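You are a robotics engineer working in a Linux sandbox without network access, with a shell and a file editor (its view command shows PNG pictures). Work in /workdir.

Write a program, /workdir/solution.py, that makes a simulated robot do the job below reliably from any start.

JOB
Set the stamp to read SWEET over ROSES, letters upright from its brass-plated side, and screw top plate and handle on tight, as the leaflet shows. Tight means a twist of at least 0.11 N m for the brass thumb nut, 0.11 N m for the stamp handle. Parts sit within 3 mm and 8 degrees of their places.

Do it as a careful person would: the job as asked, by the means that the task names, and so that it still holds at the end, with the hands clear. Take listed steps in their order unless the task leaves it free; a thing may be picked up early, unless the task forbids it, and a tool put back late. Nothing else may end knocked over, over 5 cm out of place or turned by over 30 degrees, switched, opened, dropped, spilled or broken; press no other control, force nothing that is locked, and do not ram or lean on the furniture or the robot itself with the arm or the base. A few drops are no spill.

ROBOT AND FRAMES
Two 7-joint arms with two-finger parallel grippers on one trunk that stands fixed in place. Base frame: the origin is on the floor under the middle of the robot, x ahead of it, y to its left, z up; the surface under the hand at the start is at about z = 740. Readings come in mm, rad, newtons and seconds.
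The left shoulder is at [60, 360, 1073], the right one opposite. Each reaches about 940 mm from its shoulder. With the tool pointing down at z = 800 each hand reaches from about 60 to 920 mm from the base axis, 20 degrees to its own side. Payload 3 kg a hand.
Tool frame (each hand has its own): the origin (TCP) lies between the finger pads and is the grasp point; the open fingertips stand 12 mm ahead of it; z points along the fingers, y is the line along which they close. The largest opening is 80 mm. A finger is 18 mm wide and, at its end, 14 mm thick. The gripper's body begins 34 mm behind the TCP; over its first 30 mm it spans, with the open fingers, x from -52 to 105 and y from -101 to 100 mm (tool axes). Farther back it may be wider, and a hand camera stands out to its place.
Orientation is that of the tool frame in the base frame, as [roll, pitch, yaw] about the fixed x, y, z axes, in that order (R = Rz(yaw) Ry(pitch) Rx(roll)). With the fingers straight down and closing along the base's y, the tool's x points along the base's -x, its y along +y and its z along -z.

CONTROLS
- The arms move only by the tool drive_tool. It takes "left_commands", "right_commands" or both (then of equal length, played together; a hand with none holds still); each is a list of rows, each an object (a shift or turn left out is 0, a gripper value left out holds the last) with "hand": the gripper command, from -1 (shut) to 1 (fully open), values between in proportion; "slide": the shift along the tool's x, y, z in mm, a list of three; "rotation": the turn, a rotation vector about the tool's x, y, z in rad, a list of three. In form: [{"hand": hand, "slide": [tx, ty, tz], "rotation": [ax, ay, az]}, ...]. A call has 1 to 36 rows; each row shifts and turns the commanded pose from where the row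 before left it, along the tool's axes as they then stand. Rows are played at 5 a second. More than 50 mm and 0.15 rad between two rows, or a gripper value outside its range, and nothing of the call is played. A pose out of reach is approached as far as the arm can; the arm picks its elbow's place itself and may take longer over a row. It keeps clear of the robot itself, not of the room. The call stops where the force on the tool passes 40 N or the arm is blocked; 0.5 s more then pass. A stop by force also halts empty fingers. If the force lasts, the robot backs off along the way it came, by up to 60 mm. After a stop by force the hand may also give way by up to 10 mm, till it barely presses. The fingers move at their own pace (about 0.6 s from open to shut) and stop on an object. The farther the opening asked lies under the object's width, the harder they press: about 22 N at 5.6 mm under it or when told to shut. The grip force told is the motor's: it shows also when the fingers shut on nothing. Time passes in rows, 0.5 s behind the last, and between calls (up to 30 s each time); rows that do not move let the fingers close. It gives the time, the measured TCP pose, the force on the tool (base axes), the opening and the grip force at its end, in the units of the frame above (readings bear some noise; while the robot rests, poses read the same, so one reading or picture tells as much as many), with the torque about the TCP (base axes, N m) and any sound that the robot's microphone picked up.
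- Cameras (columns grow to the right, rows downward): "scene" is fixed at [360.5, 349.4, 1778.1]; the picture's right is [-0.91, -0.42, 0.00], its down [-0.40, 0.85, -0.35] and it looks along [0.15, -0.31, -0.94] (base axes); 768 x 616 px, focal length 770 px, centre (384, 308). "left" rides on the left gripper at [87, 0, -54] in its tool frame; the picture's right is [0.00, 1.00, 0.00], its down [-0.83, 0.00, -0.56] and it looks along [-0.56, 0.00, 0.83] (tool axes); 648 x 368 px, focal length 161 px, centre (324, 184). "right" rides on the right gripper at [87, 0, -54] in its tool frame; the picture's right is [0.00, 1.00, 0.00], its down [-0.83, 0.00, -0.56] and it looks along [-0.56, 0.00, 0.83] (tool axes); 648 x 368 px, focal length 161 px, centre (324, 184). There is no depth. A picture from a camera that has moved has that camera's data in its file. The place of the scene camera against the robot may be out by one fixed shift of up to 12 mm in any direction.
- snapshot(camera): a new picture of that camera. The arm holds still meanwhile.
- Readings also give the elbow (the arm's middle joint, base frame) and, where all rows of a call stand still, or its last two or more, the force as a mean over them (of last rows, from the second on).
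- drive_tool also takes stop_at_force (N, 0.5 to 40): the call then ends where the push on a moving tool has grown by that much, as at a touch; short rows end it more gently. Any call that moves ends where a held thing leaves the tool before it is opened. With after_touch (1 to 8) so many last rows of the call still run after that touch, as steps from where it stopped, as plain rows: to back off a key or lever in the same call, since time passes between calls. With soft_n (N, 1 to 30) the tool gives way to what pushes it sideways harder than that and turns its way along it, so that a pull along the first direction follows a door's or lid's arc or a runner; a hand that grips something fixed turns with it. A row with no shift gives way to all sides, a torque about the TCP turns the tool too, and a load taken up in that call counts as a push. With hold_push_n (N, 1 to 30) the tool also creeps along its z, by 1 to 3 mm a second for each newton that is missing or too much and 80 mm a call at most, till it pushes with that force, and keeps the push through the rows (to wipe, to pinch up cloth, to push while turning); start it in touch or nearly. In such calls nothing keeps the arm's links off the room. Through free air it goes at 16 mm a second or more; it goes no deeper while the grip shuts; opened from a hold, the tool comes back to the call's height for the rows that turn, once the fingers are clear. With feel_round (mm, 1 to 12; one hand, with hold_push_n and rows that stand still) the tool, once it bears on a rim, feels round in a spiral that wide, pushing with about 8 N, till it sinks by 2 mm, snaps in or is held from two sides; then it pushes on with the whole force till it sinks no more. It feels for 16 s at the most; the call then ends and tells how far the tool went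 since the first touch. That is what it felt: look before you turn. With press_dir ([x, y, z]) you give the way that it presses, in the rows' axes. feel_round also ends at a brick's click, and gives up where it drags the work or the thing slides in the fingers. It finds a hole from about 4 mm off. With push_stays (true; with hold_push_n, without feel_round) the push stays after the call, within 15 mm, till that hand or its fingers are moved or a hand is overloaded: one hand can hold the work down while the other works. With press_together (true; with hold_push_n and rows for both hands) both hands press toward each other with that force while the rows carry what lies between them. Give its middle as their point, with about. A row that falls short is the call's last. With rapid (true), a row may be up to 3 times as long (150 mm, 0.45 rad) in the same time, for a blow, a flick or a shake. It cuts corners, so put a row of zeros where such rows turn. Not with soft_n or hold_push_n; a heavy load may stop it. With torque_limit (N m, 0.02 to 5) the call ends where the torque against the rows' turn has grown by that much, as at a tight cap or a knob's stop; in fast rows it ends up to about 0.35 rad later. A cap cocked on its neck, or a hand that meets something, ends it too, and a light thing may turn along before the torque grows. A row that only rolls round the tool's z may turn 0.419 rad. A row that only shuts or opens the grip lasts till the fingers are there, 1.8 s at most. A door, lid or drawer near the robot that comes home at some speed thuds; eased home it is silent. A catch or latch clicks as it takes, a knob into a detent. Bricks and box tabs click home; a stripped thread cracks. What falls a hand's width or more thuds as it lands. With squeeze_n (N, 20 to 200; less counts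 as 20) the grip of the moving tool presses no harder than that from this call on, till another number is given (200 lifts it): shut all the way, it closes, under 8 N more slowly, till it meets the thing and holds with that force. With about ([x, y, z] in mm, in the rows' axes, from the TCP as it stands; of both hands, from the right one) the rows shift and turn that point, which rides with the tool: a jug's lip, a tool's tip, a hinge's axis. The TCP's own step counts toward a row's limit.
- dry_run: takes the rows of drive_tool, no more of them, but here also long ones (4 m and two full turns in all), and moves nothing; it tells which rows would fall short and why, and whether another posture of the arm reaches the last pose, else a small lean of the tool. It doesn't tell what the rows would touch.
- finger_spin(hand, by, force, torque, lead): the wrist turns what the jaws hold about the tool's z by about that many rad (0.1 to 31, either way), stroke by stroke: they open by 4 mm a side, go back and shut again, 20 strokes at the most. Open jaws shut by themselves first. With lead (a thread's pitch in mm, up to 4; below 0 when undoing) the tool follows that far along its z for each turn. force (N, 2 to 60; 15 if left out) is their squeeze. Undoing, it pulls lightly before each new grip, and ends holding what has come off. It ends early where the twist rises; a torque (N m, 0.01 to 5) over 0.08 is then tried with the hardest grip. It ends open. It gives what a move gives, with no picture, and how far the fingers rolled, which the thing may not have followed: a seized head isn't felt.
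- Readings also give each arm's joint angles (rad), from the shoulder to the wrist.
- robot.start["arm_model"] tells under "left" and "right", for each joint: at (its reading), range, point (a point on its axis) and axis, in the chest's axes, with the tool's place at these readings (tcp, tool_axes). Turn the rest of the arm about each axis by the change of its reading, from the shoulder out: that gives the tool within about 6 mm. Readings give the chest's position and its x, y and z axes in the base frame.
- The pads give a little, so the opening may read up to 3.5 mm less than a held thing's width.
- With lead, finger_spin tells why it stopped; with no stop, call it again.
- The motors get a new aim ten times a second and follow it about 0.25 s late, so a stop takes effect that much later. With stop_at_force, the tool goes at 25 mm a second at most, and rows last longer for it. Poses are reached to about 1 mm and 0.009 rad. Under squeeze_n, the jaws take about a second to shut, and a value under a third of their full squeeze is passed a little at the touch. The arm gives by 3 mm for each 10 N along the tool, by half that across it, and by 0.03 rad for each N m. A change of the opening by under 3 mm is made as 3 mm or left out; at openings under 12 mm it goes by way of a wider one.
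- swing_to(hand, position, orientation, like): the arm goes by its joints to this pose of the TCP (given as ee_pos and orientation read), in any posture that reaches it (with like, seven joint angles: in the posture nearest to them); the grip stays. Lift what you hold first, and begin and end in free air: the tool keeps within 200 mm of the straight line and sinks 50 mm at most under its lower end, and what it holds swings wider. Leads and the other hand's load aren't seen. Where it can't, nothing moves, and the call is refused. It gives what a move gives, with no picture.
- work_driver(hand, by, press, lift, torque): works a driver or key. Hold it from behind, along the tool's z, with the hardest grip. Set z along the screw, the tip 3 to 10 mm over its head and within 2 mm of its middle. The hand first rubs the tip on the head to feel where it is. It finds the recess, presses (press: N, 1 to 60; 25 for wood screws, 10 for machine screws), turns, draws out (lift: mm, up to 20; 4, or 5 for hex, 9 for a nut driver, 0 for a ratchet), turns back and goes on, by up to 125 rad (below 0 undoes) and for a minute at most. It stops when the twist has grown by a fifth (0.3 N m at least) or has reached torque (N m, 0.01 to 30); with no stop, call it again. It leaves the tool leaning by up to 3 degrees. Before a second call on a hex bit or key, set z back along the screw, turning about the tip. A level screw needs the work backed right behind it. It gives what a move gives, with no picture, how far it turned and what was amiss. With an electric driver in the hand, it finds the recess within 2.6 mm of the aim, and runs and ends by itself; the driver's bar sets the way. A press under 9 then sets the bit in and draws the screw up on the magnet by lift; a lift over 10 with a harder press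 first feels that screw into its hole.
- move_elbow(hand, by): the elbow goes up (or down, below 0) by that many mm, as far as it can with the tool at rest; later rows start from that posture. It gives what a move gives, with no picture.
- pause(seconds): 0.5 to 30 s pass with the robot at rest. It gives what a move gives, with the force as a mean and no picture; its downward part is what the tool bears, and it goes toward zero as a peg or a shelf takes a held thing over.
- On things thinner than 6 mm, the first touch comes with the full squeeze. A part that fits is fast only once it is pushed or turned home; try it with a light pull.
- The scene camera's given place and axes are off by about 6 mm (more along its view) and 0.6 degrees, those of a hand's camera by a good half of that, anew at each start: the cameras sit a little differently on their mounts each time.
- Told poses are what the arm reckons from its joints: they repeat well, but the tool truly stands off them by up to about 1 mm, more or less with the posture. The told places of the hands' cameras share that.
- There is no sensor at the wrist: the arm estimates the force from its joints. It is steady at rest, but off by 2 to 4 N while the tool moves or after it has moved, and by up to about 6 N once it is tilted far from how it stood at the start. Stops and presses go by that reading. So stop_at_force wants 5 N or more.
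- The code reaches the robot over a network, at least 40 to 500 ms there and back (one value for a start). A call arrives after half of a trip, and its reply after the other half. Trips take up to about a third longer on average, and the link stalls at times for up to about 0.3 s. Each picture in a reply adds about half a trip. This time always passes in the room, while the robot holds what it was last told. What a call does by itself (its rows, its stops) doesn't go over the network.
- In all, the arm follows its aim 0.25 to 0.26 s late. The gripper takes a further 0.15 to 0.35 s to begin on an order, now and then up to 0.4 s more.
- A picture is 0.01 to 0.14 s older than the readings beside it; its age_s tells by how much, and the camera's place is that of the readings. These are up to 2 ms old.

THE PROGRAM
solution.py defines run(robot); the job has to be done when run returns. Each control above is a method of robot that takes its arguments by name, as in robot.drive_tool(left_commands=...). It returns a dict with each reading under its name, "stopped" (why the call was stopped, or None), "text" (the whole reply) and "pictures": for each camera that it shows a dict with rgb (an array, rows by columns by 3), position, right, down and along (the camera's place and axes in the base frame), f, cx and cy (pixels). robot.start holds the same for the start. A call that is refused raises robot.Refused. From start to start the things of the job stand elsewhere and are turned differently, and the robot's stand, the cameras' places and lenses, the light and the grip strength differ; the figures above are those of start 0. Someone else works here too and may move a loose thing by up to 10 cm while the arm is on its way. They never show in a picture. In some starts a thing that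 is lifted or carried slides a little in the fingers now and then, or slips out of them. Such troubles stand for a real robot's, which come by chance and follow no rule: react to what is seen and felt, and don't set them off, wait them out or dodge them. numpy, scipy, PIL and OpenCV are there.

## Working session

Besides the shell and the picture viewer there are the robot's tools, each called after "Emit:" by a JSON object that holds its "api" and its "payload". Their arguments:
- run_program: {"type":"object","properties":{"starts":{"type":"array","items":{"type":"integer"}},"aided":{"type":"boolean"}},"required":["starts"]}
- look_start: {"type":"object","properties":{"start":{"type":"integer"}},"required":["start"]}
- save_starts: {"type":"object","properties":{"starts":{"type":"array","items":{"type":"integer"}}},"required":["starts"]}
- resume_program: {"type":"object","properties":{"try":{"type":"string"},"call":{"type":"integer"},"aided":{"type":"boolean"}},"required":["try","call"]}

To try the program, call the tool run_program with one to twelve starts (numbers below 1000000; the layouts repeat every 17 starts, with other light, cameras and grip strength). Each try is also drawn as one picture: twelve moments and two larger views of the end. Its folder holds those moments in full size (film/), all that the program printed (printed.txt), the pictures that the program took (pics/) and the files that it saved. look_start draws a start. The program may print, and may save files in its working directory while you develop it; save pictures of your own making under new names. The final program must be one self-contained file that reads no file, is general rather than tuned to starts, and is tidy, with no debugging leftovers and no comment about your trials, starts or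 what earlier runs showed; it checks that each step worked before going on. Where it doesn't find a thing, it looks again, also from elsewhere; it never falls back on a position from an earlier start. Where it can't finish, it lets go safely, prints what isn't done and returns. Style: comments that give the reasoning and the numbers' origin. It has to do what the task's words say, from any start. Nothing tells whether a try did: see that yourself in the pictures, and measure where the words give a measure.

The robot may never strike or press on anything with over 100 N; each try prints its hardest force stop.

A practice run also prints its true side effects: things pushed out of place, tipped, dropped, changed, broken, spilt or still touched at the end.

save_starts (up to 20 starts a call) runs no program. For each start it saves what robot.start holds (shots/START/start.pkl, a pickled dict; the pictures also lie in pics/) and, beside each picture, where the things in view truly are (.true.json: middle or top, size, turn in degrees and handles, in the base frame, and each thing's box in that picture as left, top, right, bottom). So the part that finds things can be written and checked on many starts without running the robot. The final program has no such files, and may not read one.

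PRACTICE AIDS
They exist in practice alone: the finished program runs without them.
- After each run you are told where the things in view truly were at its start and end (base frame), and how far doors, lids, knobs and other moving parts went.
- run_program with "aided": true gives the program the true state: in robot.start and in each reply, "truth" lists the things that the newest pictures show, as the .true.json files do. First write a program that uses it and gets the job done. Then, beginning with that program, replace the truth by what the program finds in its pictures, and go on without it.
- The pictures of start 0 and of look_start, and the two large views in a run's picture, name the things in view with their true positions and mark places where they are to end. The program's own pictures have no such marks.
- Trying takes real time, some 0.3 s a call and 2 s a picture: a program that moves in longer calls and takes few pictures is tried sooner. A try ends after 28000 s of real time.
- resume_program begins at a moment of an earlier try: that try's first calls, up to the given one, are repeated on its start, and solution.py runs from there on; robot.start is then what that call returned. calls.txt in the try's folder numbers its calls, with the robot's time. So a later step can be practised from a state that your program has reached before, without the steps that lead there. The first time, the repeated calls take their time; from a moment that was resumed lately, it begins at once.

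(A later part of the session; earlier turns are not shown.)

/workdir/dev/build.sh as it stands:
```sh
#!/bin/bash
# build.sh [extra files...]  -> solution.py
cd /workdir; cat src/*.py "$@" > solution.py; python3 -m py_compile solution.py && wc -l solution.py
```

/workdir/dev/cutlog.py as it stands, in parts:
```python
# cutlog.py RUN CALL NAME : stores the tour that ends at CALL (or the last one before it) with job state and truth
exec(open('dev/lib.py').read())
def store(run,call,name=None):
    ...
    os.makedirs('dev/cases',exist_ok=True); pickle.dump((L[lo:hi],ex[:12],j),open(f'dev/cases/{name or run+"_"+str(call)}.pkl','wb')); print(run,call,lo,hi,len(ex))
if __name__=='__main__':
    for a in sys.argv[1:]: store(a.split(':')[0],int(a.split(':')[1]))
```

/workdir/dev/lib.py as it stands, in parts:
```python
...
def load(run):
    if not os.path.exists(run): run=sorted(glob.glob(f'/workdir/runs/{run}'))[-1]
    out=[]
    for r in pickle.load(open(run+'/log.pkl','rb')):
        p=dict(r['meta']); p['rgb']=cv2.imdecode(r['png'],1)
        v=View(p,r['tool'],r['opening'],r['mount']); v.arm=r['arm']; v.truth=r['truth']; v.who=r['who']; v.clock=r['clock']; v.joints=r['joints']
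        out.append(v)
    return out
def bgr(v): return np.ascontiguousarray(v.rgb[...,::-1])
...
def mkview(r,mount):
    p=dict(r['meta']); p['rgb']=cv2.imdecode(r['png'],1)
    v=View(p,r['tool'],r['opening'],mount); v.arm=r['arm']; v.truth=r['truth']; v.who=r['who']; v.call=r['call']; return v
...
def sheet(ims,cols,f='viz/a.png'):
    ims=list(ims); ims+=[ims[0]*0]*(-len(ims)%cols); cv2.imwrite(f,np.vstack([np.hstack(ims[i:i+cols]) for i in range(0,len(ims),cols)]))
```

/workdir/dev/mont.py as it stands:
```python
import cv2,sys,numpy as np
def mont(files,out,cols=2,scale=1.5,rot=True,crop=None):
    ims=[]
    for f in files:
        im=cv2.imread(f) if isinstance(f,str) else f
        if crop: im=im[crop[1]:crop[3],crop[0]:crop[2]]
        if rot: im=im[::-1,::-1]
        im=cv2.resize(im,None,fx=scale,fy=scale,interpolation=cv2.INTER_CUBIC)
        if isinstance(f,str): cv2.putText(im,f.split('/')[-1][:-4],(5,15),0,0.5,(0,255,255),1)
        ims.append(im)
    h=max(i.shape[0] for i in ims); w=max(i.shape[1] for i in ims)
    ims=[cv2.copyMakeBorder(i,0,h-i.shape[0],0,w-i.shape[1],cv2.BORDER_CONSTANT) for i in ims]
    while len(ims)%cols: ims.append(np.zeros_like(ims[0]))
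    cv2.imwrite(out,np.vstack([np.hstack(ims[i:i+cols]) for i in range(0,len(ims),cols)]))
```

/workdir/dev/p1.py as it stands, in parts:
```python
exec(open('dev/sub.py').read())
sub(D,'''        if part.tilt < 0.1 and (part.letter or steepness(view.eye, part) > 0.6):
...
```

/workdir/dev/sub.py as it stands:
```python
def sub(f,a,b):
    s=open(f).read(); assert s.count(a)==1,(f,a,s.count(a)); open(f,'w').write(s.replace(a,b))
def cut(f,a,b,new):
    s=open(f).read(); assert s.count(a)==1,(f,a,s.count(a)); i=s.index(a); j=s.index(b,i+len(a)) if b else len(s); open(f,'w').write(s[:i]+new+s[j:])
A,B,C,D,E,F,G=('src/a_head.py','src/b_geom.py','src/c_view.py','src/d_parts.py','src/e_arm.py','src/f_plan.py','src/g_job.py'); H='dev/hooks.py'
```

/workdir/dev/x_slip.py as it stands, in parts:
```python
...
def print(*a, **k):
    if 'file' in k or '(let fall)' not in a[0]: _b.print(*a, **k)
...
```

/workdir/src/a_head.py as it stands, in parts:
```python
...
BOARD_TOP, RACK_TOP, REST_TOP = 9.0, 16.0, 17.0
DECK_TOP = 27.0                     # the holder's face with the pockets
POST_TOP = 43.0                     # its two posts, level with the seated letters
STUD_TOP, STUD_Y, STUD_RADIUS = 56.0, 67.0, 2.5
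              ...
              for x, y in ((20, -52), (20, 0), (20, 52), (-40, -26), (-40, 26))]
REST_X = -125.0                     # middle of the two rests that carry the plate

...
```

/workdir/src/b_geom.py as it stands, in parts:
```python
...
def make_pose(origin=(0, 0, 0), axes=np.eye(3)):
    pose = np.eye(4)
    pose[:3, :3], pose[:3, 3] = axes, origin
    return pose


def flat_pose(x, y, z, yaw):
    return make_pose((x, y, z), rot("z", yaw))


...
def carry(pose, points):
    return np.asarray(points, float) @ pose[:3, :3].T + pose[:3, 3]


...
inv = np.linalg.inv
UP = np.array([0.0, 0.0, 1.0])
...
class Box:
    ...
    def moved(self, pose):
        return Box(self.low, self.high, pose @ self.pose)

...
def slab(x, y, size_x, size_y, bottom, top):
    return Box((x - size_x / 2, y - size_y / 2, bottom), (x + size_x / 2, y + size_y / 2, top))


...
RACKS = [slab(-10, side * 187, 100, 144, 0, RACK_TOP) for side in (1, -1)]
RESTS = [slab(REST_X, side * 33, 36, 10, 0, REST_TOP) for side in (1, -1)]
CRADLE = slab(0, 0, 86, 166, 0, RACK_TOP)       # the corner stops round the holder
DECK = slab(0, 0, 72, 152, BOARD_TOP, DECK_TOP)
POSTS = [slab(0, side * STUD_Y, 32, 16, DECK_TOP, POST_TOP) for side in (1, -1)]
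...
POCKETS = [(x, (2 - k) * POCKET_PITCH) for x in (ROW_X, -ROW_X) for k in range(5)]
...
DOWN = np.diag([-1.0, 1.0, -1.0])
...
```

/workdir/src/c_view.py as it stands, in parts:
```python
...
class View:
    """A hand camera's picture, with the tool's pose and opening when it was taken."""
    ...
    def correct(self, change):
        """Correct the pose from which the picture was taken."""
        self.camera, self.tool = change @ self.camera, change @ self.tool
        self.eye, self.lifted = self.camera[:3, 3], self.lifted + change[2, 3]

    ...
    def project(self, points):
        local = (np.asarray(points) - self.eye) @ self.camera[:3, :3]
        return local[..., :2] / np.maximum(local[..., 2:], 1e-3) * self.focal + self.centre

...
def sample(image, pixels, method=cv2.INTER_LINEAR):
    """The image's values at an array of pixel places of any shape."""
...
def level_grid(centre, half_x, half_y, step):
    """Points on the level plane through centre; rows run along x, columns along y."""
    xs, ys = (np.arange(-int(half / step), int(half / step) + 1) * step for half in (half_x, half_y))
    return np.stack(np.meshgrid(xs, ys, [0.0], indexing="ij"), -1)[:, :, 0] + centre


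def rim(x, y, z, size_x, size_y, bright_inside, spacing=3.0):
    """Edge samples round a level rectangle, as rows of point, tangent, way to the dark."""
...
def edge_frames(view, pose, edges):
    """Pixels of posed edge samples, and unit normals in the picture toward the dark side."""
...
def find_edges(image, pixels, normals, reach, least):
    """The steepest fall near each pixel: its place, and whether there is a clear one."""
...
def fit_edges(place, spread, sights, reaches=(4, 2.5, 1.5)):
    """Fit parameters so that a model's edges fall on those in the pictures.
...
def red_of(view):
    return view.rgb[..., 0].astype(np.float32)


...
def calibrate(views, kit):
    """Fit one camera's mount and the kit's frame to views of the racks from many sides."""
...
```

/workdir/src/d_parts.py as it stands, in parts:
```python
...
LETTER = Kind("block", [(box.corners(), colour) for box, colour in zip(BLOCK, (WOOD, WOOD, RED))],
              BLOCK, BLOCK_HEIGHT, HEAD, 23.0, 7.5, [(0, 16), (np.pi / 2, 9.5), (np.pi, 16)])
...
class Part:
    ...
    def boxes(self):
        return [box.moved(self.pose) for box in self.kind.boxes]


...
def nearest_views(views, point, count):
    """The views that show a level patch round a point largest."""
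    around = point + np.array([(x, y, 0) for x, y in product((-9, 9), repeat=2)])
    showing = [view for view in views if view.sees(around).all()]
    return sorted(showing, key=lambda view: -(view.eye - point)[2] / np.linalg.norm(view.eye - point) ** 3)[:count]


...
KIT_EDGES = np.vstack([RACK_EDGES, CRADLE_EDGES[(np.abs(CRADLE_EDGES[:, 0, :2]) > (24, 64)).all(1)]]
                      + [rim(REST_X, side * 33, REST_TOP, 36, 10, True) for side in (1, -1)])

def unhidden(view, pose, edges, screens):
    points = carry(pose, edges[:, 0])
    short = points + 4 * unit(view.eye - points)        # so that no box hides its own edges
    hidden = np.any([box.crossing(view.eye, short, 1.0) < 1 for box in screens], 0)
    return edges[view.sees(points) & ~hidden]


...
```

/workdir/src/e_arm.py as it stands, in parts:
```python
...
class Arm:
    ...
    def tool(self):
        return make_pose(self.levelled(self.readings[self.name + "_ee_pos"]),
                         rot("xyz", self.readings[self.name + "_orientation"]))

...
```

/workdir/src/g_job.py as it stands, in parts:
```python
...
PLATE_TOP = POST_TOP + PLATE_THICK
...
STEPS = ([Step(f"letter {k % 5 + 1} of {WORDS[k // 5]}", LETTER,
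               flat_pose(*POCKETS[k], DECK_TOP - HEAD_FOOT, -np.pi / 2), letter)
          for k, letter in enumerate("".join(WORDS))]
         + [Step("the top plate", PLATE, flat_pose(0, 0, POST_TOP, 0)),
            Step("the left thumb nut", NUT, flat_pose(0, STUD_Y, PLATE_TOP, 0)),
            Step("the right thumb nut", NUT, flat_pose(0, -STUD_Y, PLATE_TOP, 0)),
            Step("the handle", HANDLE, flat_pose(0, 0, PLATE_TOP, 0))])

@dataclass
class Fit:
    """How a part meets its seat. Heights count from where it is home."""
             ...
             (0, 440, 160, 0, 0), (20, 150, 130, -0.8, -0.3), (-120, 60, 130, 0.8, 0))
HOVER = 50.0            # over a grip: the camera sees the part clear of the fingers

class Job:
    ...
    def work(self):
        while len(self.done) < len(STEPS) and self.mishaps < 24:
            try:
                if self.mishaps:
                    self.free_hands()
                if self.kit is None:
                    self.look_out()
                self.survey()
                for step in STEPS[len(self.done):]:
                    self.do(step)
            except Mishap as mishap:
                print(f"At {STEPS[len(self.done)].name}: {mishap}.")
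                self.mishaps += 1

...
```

Emit:
{"api": "run_program", "payload": {"starts": [103,106,109,112]}}

```text
start 103: the program ran to its end; ended at 1294 s after 497 calls; force stops 0; side effects: none; picture: runs/024_start103/film.png
truly, at the start (base frame, mm): letter block middle [589.0, -111.0, 765.0], turned 165.0 degrees; letter block middle [822.0, 387.0, 756.0], turned -21.0 degrees; letter block middle [745.0, -9.0, 765.0], turned 14.0 degrees; letter block middle [583.0, 215.0, 765.0], turned -16.0 degrees; letter block middle [494.0, 282.0, 765.0], turned 78.0 degrees; letter block middle [521.0, -17.0, 765.0], turned 174.0 degrees; letter block middle [687.0, -13.0, 765.0], turned -170.0 degrees; letter block middle [810.0, 350.0, 756.0], turned 180.0 degrees; letter block middle [641.0, -181.0, 765.0], turned -159.0 degrees; letter block middle [639.0, 450.0, 756.0], turned -105.0 degrees; clear top plate middle [547.0, 90.0, 764.0], turned -90.0 degrees; brass thumb nut middle [690.0, 462.0, 747.0], turned 30.0 degrees; brass thumb nut middle [439.0, 200.0, 747.0], turned -4.0 degrees; stamp handle middle [584.0, -173.0, 763.0], turned -166.0 degrees; stamp project board middle [617.0, 90.0, 748.0], turned -90.0 degrees; stamp holder middle [672.0, 90.0, 773.0], turned -90.0 degrees
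truly, at the end (base frame, mm): letter block middle [689.0, 135.0, 767.0], turned -89.0 degrees; letter block middle [689.0, 113.0, 767.0], turned -90.0 degrees; letter block middle [656.0, 68.0, 767.0], turned -90.0 degrees; letter block middle [689.0, 91.0, 767.0], turned -89.0 degrees; letter block middle [690.0, 47.0, 767.0], turned -90.0 degrees; letter block middle [655.0, 135.0, 767.0], turned -89.0 degrees; letter block middle [655.0, 113.0, 767.0], turned -89.0 degrees; letter block middle [656.0, 47.0, 767.0], turned -90.0 degrees; letter block middle [690.0, 69.0, 767.0], turned -90.0 degrees; letter block middle [656.0, 90.0, 767.0], turned -90.0 degrees; clear top plate middle [672.0, 90.0, 790.0], turned -89.0 degrees; brass thumb nut middle [672.0, 157.0, 796.0], turned -12.0 degrees; brass thumb nut middle [673.0, 23.0, 796.0], turned -74.0 degrees; stamp handle middle [672.0, 90.0, 810.0], turned 16.0 degrees; floral cloth middle [744.0, -425.0, 766.0], its own corners [[788.0, -469.0, 740.0], [697.0, -563.0, 758.0], [612.0, -345.0, 740.0], [759.0, -243.0, 740.0]], 29% lying open; blue t-shirt middle [489.0, -869.0, 742.0], its own corners (two of the hem, then the upper outer ends) [[234.0, -741.0, 742.0], [286.0, -1070.0, 742.0], [641.0, -1100.0, 743.0], [562.0, -602.0, 743.0]], the middle of its top edge [689.0, -837.0, 742.0], 100% lying open
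The stamp is set and screwed tight.

start 106: the program ran to its end; ended at 1408 s after 594 calls; force stops 0; side effects: none; picture: runs/024_start106/film.png
truly, at the start (base frame, mm): letter block middle [516.0, -241.0, 765.0], turned 89.0 degrees; letter block middle [834.0, 208.0, 756.0], turned -112.0 degrees; letter block middle [684.0, -346.0, 765.0], turned 79.0 degrees; letter block middle [577.0, 149.0, 765.0], turned -42.0 degrees; letter block middle [538.0, 204.0, 765.0], turned 108.0 degrees; letter block middle [396.0, -240.0, 756.0], turned -62.0 degrees; letter block middle [720.0, -170.0, 765.0], turned -143.0 degrees; letter block middle [494.0, 120.0, 765.0], turned -96.0 degrees; letter block middle [499.0, -169.0, 765.0], turned -76.0 degrees; letter block middle [584.0, 50.0, 765.0], turned 0.0 degrees; clear top plate middle [547.0, -60.0, 764.0], turned -90.0 degrees; brass thumb nut middle [771.0, 295.0, 747.0], turned 13.0 degrees; brass thumb nut middle [734.0, 85.0, 756.0], turned 24.0 degrees; stamp handle middle [736.0, -338.0, 763.0], turned -78.0 degrees; stamp project board middle [617.0, -60.0, 748.0], turned -90.0 degrees; stamp holder middle [672.0, -60.0, 773.0], turned -90.0 degrees
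truly, at the end (base frame, mm): letter block middle [654.0, -104.0, 767.0], turned -90.0 degrees; letter block middle [688.0, -39.0, 767.0], turned -91.0 degrees; letter block middle [654.0, -82.0, 767.0], turned -91.0 degrees; letter block middle [688.0, -61.0, 767.0], turned -91.0 degrees; letter block middle [688.0, -104.0, 767.0], turned -90.0 degrees; letter block middle [655.0, -16.0, 767.0], turned -91.0 degrees; letter block middle [655.0, -38.0, 767.0], turned -90.0 degrees; letter block middle [689.0, -17.0, 767.0], turned -91.0 degrees; letter block middle [688.0, -82.0, 767.0], turned -91.0 degrees; letter block middle [654.0, -60.0, 767.0], turned -91.0 degrees; clear top plate middle [671.0, -60.0, 790.0], turned -90.0 degrees; brass thumb nut middle [672.0, 7.0, 796.0], turned 31.0 degrees; brass thumb nut middle [671.0, -127.0, 796.0], turned -83.0 degrees; stamp handle middle [671.0, -60.0, 810.0], turned -106.0 degrees; floral cloth middle [744.0, -575.0, 766.0], its own corners [[788.0, -619.0, 740.0], [697.0, -713.0, 758.0], [613.0, -495.0, 740.0], [759.0, -393.0, 740.0]], 29% lying open
At the left thumb nut: the thumb nut is not where it was.
The stamp is set and screwed tight.

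start 109: the program ran to its end; ended at 1306 s after 489 calls; force stops 0; side effects: none; picture: runs/024_start109/film.png
truly, at the start (base frame, mm): letter block middle [785.0, -294.0, 765.0], turned 148.0 degrees; letter block middle [790.0, 283.0, 765.0], turned -169.0 degrees; letter block middle [562.0, -148.0, 765.0], turned 131.0 degrees; letter block middle [544.0, 49.0, 765.0], turned -173.0 degrees; letter block middle [598.0, 272.0, 765.0], turned 81.0 degrees; letter block middle [778.0, -208.0, 765.0], turned -115.0 degrees; letter block middle [486.0, -125.0, 756.0], turned -26.0 degrees; letter block middle [789.0, -106.0, 765.0], turned -31.0 degrees; letter block middle [707.0, -305.0, 765.0], turned -17.0 degrees; letter block middle [640.0, 225.0, 765.0], turned 68.0 degrees; clear top plate middle [597.0, -10.0, 764.0], turned -90.0 degrees; brass thumb nut middle [579.0, 214.0, 756.0], turned -122.0 degrees; brass thumb nut middle [687.0, 318.0, 747.0], turned 84.0 degrees; stamp handle middle [504.0, -231.0, 753.0], turned -125.0 degrees; stamp project board middle [667.0, -10.0, 748.0], turned -90.0 degrees; stamp holder middle [722.0, -10.0, 773.0], turned -90.0 degrees
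truly, at the end (base frame, mm): letter block middle [706.0, -10.0, 767.0], turned -89.0 degrees; letter block middle [739.0, 12.0, 767.0], turned -90.0 degrees; letter block middle [706.0, -32.0, 767.0], turned -89.0 degrees; letter block middle [739.0, -10.0, 767.0], turned -90.0 degrees; letter block middle [740.0, -54.0, 767.0], turned -90.0 degrees; letter block middle [705.0, 34.0, 767.0], turned -90.0 degrees; letter block middle [706.0, 12.0, 767.0], turned -89.0 degrees; letter block middle [706.0, -55.0, 767.0], turned -91.0 degrees; letter block middle [740.0, -32.0, 767.0], turned -90.0 degrees; letter block middle [739.0, 34.0, 767.0], turned -90.0 degrees; clear top plate middle [722.0, -9.0, 790.0], turned -90.0 degrees; brass thumb nut middle [723.0, -77.0, 796.0], turned -159.0 degrees; brass thumb nut middle [722.0, 57.0, 796.0], turned 98.0 degrees; stamp handle middle [722.0, -9.0, 810.0], turned 86.0 degrees; floral cloth middle [794.0, -525.0, 766.0], its own corners [[837.0, -570.0, 740.0], [747.0, -664.0, 758.0], [662.0, -445.0, 740.0], [809.0, -343.0, 740.0]], 29% lying open
The stamp is set and screwed tight.

start 112: the program ran to its end; ended at 2621 s after 1220 calls; force stops 0; side effects: none; picture: runs/024_start112/film.png
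truly, at the start (base frame, mm): letter block middle [741.0, -239.0, 765.0], turned 40.0 degrees; letter block middle [653.0, 209.0, 765.0], turned -13.0 degrees; letter block middle [467.0, -203.0, 749.0], turned 34.0 degrees; letter block middle [555.0, 202.0, 765.0], turned -68.0 degrees; letter block middle [709.0, 302.0, 756.0], turned 174.0 degrees; letter block middle [459.0, -296.0, 749.0], turned 157.0 degrees; letter block middle [599.0, -151.0, 765.0], turned -1.0 degrees; letter block middle [506.0, 109.0, 765.0], turned 166.0 degrees; letter block middle [597.0, -196.0, 765.0], turned 54.0 degrees; letter block middle [619.0, 44.0, 765.0], turned -107.0 degrees; clear top plate middle [547.0, -60.0, 764.0], turned -90.0 degrees; brass thumb nut middle [609.0, 225.0, 756.0], turned -107.0 degrees; brass thumb nut middle [450.0, -135.0, 747.0], turned 99.0 degrees; stamp handle middle [408.0, 71.0, 753.0], turned -7.0 degrees; stamp project board middle [617.0, -60.0, 748.0], turned -90.0 degrees; stamp holder middle [672.0, -60.0, 773.0], turned -90.0 degrees
truly, at the end (base frame, mm): letter block middle [656.0, -104.0, 767.0], turned -90.0 degrees; letter block middle [689.0, -37.0, 767.0], turned -89.0 degrees; letter block middle [655.0, -82.0, 767.0], turned -89.0 degrees; letter block middle [689.0, -60.0, 767.0], turned -89.0 degrees; letter block middle [690.0, -104.0, 767.0], turned -89.0 degrees; letter block middle [655.0, -16.0, 767.0], turned -90.0 degrees; letter block middle [655.0, -38.0, 767.0], turned -90.0 degrees; letter block middle [688.0, -15.0, 767.0], turned -89.0 degrees; letter block middle [690.0, -82.0, 767.0], turned -89.0 degrees; letter block middle [655.0, -60.0, 767.0], turned -90.0 degrees; clear top plate middle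 [672.0, -59.0, 790.0], turned -90.0 degrees; brass thumb nut middle [673.0, -127.0, 796.0], turned -147.0 degrees; brass thumb nut middle [671.0, 7.0, 796.0], turned -149.0 degrees; stamp handle middle [672.0, -59.0, 810.0], turned 106.0 degrees; floral cloth middle [744.0, -575.0, 766.0], its own corners [[788.0, -619.0, 740.0], [697.0, -713.0, 758.0], [613.0, -495.0, 740.0], [759.0, -393.0, 740.0]], 29% lying open
At letter 1 of ROSES: the board is not where it was.
At letter 1 of ROSES: the board is not where it was.
At letter 1 of ROSES: the board is not where it was.
At letter 1 of ROSES: the board is not where it was.
At letter 1 of ROSES: the board is not where it was.
At letter 1 of ROSES: the board is not where it was.
At letter 1 of ROSES: the board is not where it was.
The stamp is set and screwed tight.
```

View /workdir/runs/024_start112/film.png

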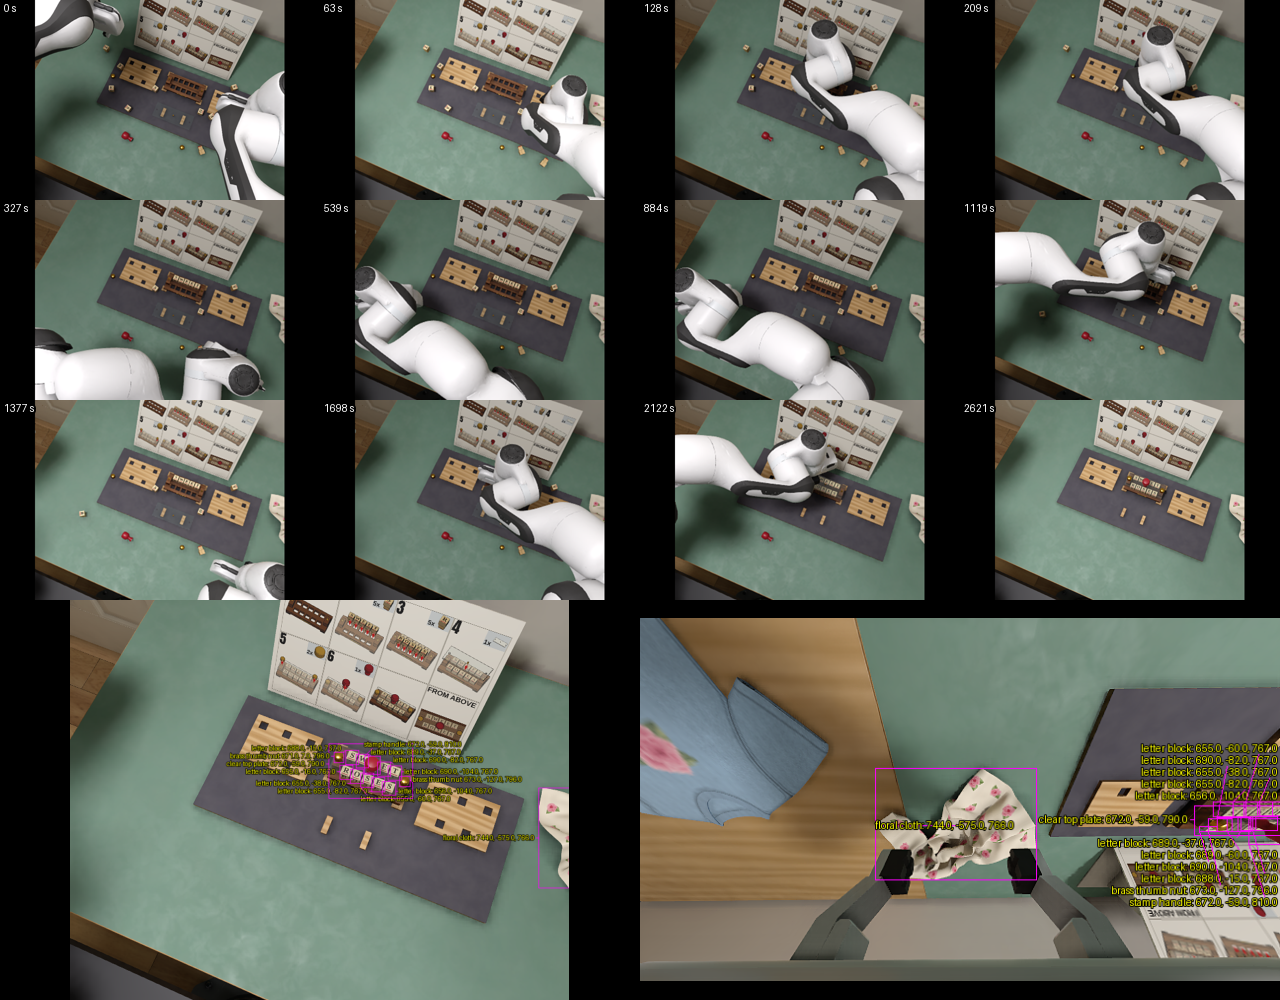

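```bash
cd /workdir; ls runs/024_start112 | head; ls runs/024_start112/pics | wc -l; ls runs/024_start112/pics | grep png | tr '\n' ' ' | cut -c1-1500; grep -n snapshot runs/024_start112/calls.txt | sed -n 38,52p
```

```text
calls.txt
film
film.png
pics
printed.txt
solution.py
652
000_left.png 000_right.png 000_scene.png 003_left.png 004_right.png 014_left.png 017_left.png 019_left.png 021_left.png 024_left.png 026_left.png 028_left.png 031_left.png 033_left.png 036_left.png 038_left.png 048_right.png 051_right.png 053_right.png 056_right.png 058_right.png 060_right.png 063_right.png 065_right.png 068_right.png 070_right.png 073_right.png 077_right.png 087_right.png 1007_right.png 1011_left.png 1027_right.png 102_right.png 1031_right.png 1037_right.png 1051_right.png 1054_right.png 1060_right.png 1075_right.png 1078_right.png 107_left.png 1085_right.png 1102_left.png 1106_left.png 1111_left.png 1119_left.png 1168_left.png 116_left.png 1172_left.png 1176_left.png 1184_left.png 1234_right.png 1250_left.png 1256_left.png 133_left.png 138_right.png 147_right.png 170_right.png 173_right.png 182_right.png 196_right.png 201_left.png 210_left.png 223_left.png 227_left.png 243_right.png 247_right.png 256_right.png 269_left.png 271_left.png 273_left.png 275_left.png 277_left.png 279_left.png 281_left.png 283_left.png 285_left.png 288_left.png 290_left.png 292_left.png 294_left.png 296_left.png 299_left.png 301_left.png 303_left.png 307_right.png 309_right.png 311_right.png 313_right.png 315_right.png 317_right.png 319_right.png 321_right.png 323_right.png 326_right.png 328_right.png 330_right.png 332_right.png 334_right.png 337_right.png 339_right.png 341_right.png 345_right.png 351_right.png 363_left.png 365_left.png 367_left.png 369_left.png 371_left.png 373_l
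180:180 293.8 s snapshot
192:192 311.9 s snapshot
195:195 328.0 s snapshot
209:209 369.4 s snapshot
213:213 374.9 s snapshot
221:221 387.7 s snapshot
233:233 411.3 s snapshot
235:235 413.6 s snapshot
237:237 415.4 s snapshot
239:239 417.1 s snapshot
241:241 419.1 s snapshot
243:243 421.5 s snapshot
245:245 424.8 s snapshot
247:247 427.5 s snapshot
249:249 429.7 s snapshot
```

```bash
cd /workdir && ls runs/024_start112/pics | grep png | sort -n | awk -F_ '$1>340 && $1<900' | tr '\n' ' ' | sed 's/.png//g; s/_left/L/g; s/_right/R/g'; cat runs/024_start112/pics/256_right.json; python3 -c "
import cv2,numpy as np
d='runs/024_start112/pics/'
cv2.imwrite('viz/a.png',np.vstack([np.hstack([cv2.imread(d+n+'.png') for n in p]) for p in (('196_right','247_right'),('256_right','351_right'))]))"
```

```text
341R 345R 351R 363L 365L 367L 369L 371L 373L 375L 377L 379L 381L 383L 386L 388L 390L 393L 395L 397L 400R 402R 404R 406R 408R 410R 413R 415R 417R 419R 421R 423R 425R 427R 430R 432R 434R 438R 445R 457L 459L 461L 463L 465L 467L 469L 471L 473L 475L 477L 479L 484L 487L 490L 492L 494L 498R 500R 502R 504R 506R 508R 510R 512R 514R 517R 519R 521R 526R 528R 531R 533R 535R 539R 547R 558L 560L 562L 564L 566L 568L 571L 573L 575L 577L 579L 581L 586L 588L 591L 593L 595L 599R 601R 604R 606R 608R 610R 612R 614R 616R 618R 620R 622R 627R 629R 632R 634R 636R 640R 646R 657L 659L 661L 663L 665L 667L 669L 671L 673L 675L 678L 680L 685L 687L 690L 692L 694L 697R 699R 701R 703R 705R 707R 709R 711R 713R 715R 718R 720R 725R 727R 730R 732R 734R 737R 746R 758L 760L 762L 764L 766L 768L 770L 772L 774L 776L 778L 781L 786L 788L 791L 793L 795L 799R 801R 806R 810R 812R 814R 816R 818R 820R 822R 824R 826R 829R 831R 834R 836R 838R 841R 848R 860L 862L 864L 866L 868L 870L 872L 874L 876L 878L 880L 882L 884L 889L 892L 894L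 896L 899R {"position": [654.4, -101.4, 893.1], "right": [-1.0, 0.0016, 0.0013], "down": [0.0021, 0.8257, 0.5641], "along": [-0.0002, 0.5641, -0.8256], "f": 161.4, "cx": 324.0, "cy": 184.0, "age_s": 0.021}
```

View /workdir/viz/a.png

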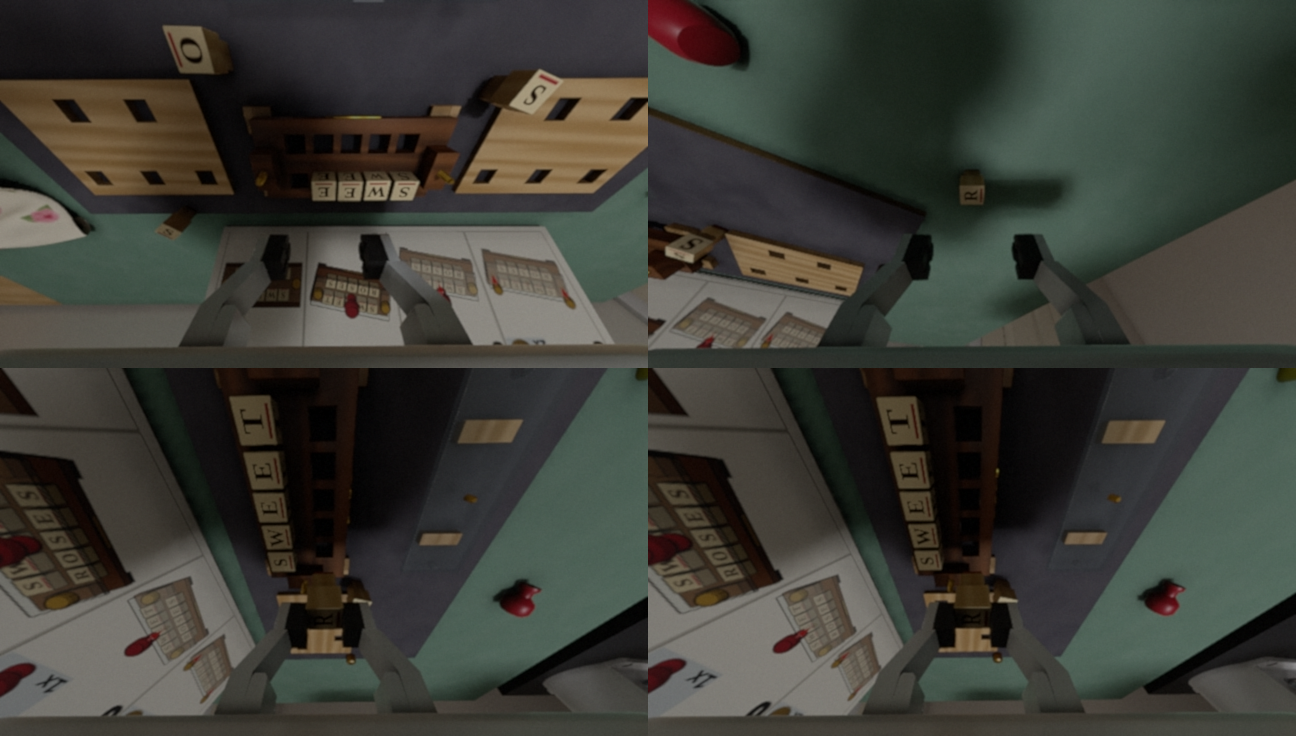

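```bash
cd /workdir && python3 - <<'E'
exec(open('dev/sub.py').read())
sub(G,"self.mishaps < 24:","self.mishaps < PATIENCE:")
sub(G,"HOVER = 50.0 ","PATIENCE = 24           # mishaps, before it gives up\nHOVER = 50.0 ")
sub(G,'flat_pose(0, 0, PLATE_TOP, 0))])\n\n@dataclass','flat_pose(0, 0, PLATE_TOP, 0))])\n\n\n@dataclass')
E
echo "PATIENCE = 1" > dev/x_p1.py; echo "PATIENCE = 12" > dev/x_p12.py; dev/build.sh dev/hooks.py dev/x_p1.py
```

```text
2003 solution.py
```

Emit:
{"api": "run_program", "payload": {"starts": [112], "aided": true}}

```text
start 112: the program ran to its end; ended at 1378 s after 527 calls; force stops 0; side effects: none; picture: runs/025_start112/film.png
truly, at the start (base frame, mm): letter block middle [741.0, -239.0, 765.0], turned 40.0 degrees; letter block middle [653.0, 209.0, 765.0], turned -13.0 degrees; letter block middle [467.0, -203.0, 749.0], turned 34.0 degrees; letter block middle [555.0, 202.0, 765.0], turned -68.0 degrees; letter block middle [709.0, 302.0, 756.0], turned 174.0 degrees; letter block middle [459.0, -296.0, 749.0], turned 157.0 degrees; letter block middle [599.0, -151.0, 765.0], turned -1.0 degrees; letter block middle [506.0, 109.0, 765.0], turned 166.0 degrees; letter block middle [597.0, -196.0, 765.0], turned 54.0 degrees; letter block middle [619.0, 44.0, 765.0], turned -107.0 degrees; clear top plate middle [547.0, -60.0, 764.0], turned -90.0 degrees; brass thumb nut middle [609.0, 225.0, 756.0], turned -107.0 degrees; brass thumb nut middle [450.0, -135.0, 747.0], turned 99.0 degrees; stamp handle middle [408.0, 71.0, 753.0], turned -7.0 degrees; stamp project board middle [617.0, -60.0, 748.0], turned -90.0 degrees; stamp holder middle [672.0, -60.0, 773.0], turned -90.0 degrees
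truly, at the end (base frame, mm): letter block middle [656.0, -104.0, 767.0], turned -89.0 degrees; letter block middle [689.0, -37.0, 767.0], turned -89.0 degrees; letter block middle [655.0, -82.0, 767.0], turned -90.0 degrees; letter block middle [690.0, -59.0, 767.0], turned -89.0 degrees; letter block middle [690.0, -103.0, 767.0], turned -89.0 degrees; letter block middle [655.0, -16.0, 767.0], turned -90.0 degrees; letter block middle [655.0, -38.0, 767.0], turned -90.0 degrees; letter block middle [689.0, -15.0, 767.0], turned -89.0 degrees; letter block middle [690.0, -81.0, 767.0], turned -90.0 degrees; letter block middle [656.0, -60.0, 767.0], turned -90.0 degrees; clear top plate middle [672.0, -59.0, 790.0], turned -89.0 degrees; brass thumb nut middle [673.0, -126.0, 796.0], turned -114.0 degrees; brass thumb nut middle [672.0, 8.0, 796.0], turned 175.0 degrees; stamp handle middle [672.0, -59.0, 810.0], turned -45.0 degrees; floral cloth middle [744.0, -575.0, 766.0], its own corners [[788.0, -619.0, 740.0], [697.0, -713.0, 758.0], [613.0, -495.0, 740.0], [759.0, -393.0, 740.0]], 29% lying open
The stamp is set and screwed tight.
```

```bash
cd /workdir && export OMP_NUM_THREADS=1 OPENBLAS_NUM_THREADS=1 && cat > dev/t14.py <<'E'
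exec(open('dev/lib.py').read())
def pic(run,name,ref):
    L=pickle.load(open(f'runs/{ref}/log.pkl','rb')); J=pickle.load(open(f'runs/{ref}/jobs.pkl','rb')); j=J[min(J)]
    arm=name.split('_')[1]; r=[r for r in L if r['arm']==arm][5]; v0=mkview(r,np.zeros(6)); rel=inv(v0.told)@v0.tool
    m=json.load(open(f'runs/{run}/pics/{name}.json')); m={k:np.array(x) if isinstance(x,list) else x for k,x in m.items()}
    m['position']=m['position']-UP*j['zeros'][arm=='right']; m['rgb']=cv2.imread(f'runs/{run}/pics/{name}.png')[...,::-1].copy()
    v=View(m,np.eye(4),18,j['mounts'][arm=='right']); v=View(m,v.told@rel,18.2,j['mounts'][arm=='right'])
    return v,J
if __name__=='__main__':
  ims=[]
  for name in ('256_right','351_right'):
    v,J=pic('024_start112',name,'025_start112'); j=[j for j in J.values() if j['done']==5][0]; kit=j['kit']
    done=[Part(s.kind,kit@j['holder']@s.seat) for s in STEPS[:5]]
    screens=[b.moved(kit) for b in [DECK]+POSTS]+[b for p in done for b in p.boxes()]+Part(LETTER,v.tool@make_pose((0,0,36.5),DOWN)).boxes()
    edges=unhidden(v,kit,KIT_EDGES,screens); edges=edges[np.linalg.norm(carry(kit,edges[:,0])-v.eye,axis=1)<270]
    x,sh=fit_edges(lambda x:kit@flat_pose(*x),(2,2,1,.01),lambda _:[(v,red_of(v),4.0,edges)],(3,2,1.5)); print(x,sh,len(edges))
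    px,n=edge_frames(v,kit@flat_pose(*x),edges); sp,ok=find_edges(red_of(v),px,n,1.5,4.0)
    im=cv2.resize(np.clip(bgr(v)*2.0,0,255).astype(np.uint8),None,fx=2,fy=2)
    for p,o in zip(px,ok): cv2.circle(im,tuple(((p+.5)*2).astype(int)),1,(0,255,0) if o else (0,0,255),-1)
    ims.append(im[:,400:1050])
  sheet(ims,2)
E
python3 dev/t14.py
```

```text
[-0.56  0.64 -0.22 -0.  ] 0.2911392405063291 79
[-0.53 -0.2  -0.17 -0.  ] 0.32608695652173914 92
```

View /workdir/viz/a.png

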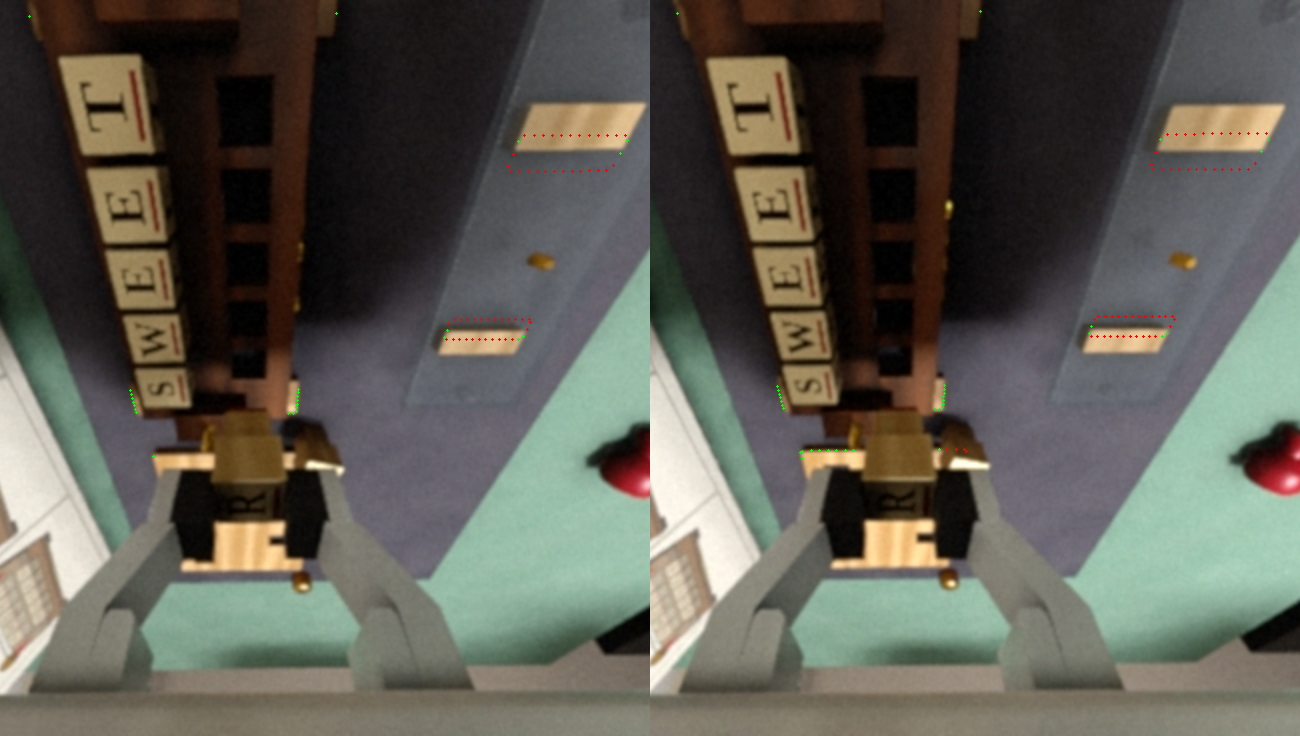

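```bash
cd /workdir && export OMP_NUM_THREADS=1 OPENBLAS_NUM_THREADS=1 && cat > dev/t15.py <<'E'
exec(open('dev/lib.py').read())
def first_tour(run):
    L=pickle.load(open(f'runs/{run}/log.pkl','rb')); J=pickle.load(open(f'runs/{run}/jobs.pkl','rb')); k0=min(J); j=J[k0]
    VV=[mkview(r,j['mounts'][r['arm']=='right']) for r in L if r['call']<=k0 and 'tour' in r['who']]
    for a in('left','right'):
        W=[v for v in VV if v.arm==a]; m,k,sh=calibrate(W,j['kit'])
        for v in W: v.correct(j['kit']@inv(k))
    return VV,j
if __name__=='__main__':
  ims=[]
  for run in ['025_start112','022_start52','022_start55','022_start58','022_start60','022_start63']:
    VV,j=first_tour(run); kit=j['kit']
    g=carry(kit,level_grid((-125,0,17),40,70,0.25)); near=nearest_views(VV,carry(kit,(-125,0,17)),4)
    im=np.mean([sample(bgr(v),v.project(g)) for v in near],0); red=im[...,2]
    on=red>(np.percentile(red,30)+np.percentile(red,97))/2; lab,n=ndimage.label(on)
    print(run,[(round(-165+s[0].start/4,1),round(-165+s[0].stop/4,1),round(-70+s[1].start/4,1),round(-70+s[1].stop/4,1)) for s in ndimage.find_objects(lab) if (s[0].stop-s[0].start)>80])
    ims.append(np.clip(im*230/im.max(),0,255).astype(np.uint8))
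  sheet(ims,3)
E
python3 dev/t15.py
```

```text
025_start112 [(-144.5, -106.5, -47.8, -31.8), (-143.5, -107.2, 33.5, 46.5)]
022_start52 [(-150.2, -106.5, -66.2, -23.5), (-143.0, -107.0, 33.5, 46.5)]
022_start55 [(-143.0, -106.2, -46.5, -33.5), (-142.8, -106.8, 33.5, 46.2)]
022_start58 [(-143.2, -106.5, -46.5, -32.5), (-142.8, -106.8, 34.0, 46.5)]
022_start60 [(-143.2, -106.8, -46.2, -33.5), (-143.0, -107.5, 34.0, 46.2)]
022_start63 [(-153.5, -106.8, -45.8, -32.2), (-143.2, -107.0, 33.5, 46.8)]
```

```bash
cd /workdir && export OMP_NUM_THREADS=1 OPENBLAS_NUM_THREADS=1 && python3 - <<'E'
exec(open('dev/sub.py').read())
sub(A,"REST_X = -125.0                     # middle of the two rests that carry the plate","REST_X, REST_Y = -125.0, 40.0       # the two rests that carry the plate")
sub(B,"slab(REST_X, side * 33, 36, 10, 0, REST_TOP)","slab(REST_X, side * REST_Y, 36, 12, 0, REST_TOP)")
sub(D,"rim(REST_X, side * 33, REST_TOP, 36, 10, True)","rim(REST_X, side * REST_Y, REST_TOP, 36, 12, True)")
E
cat > /tmp/t.py <<'E'
__name__='x'
exec(open('dev/t15.py').read())
VV,j=first_tour('022_start55'); kit=j['kit']; ims=[]
for v in (VV[10],VV[2]):
    im=cv2.resize(np.clip(bgr(v)*230./np.percentile(v.rgb,99),0,255).astype(np.uint8),None,fx=3,fy=3,interpolation=cv2.INTER_CUBIC)
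    E_=np.vstack([KIT_EDGES,rim(0,0,DECK_TOP,72,152,True),rim(-55,0,BOARD_TOP,260,600,True)]+[rim(0,s*STUD_Y,POST_TOP,32,16,True) for s in(1,-1)]+[rim(x,y,DECK_TOP,16,16,True) for x,y in POCKETS])
    for p in v.project(carry(kit,E_[:,0])): cv2.circle(im,tuple(((p+.5)*3).astype(int)),1,(0,255,0),-1)
    ims.append(im[80:720,350:1650])
sheet(ims,1)
E
python3 /tmp/t.py; python3 dev/t14.py; python3 /tmp/t.py
```

```text
[-0.58  0.52 -0.23 -0.  ] 1.0 83
[-0.55  0.31 -0.25 -0.  ] 0.9479166666666666 96
```

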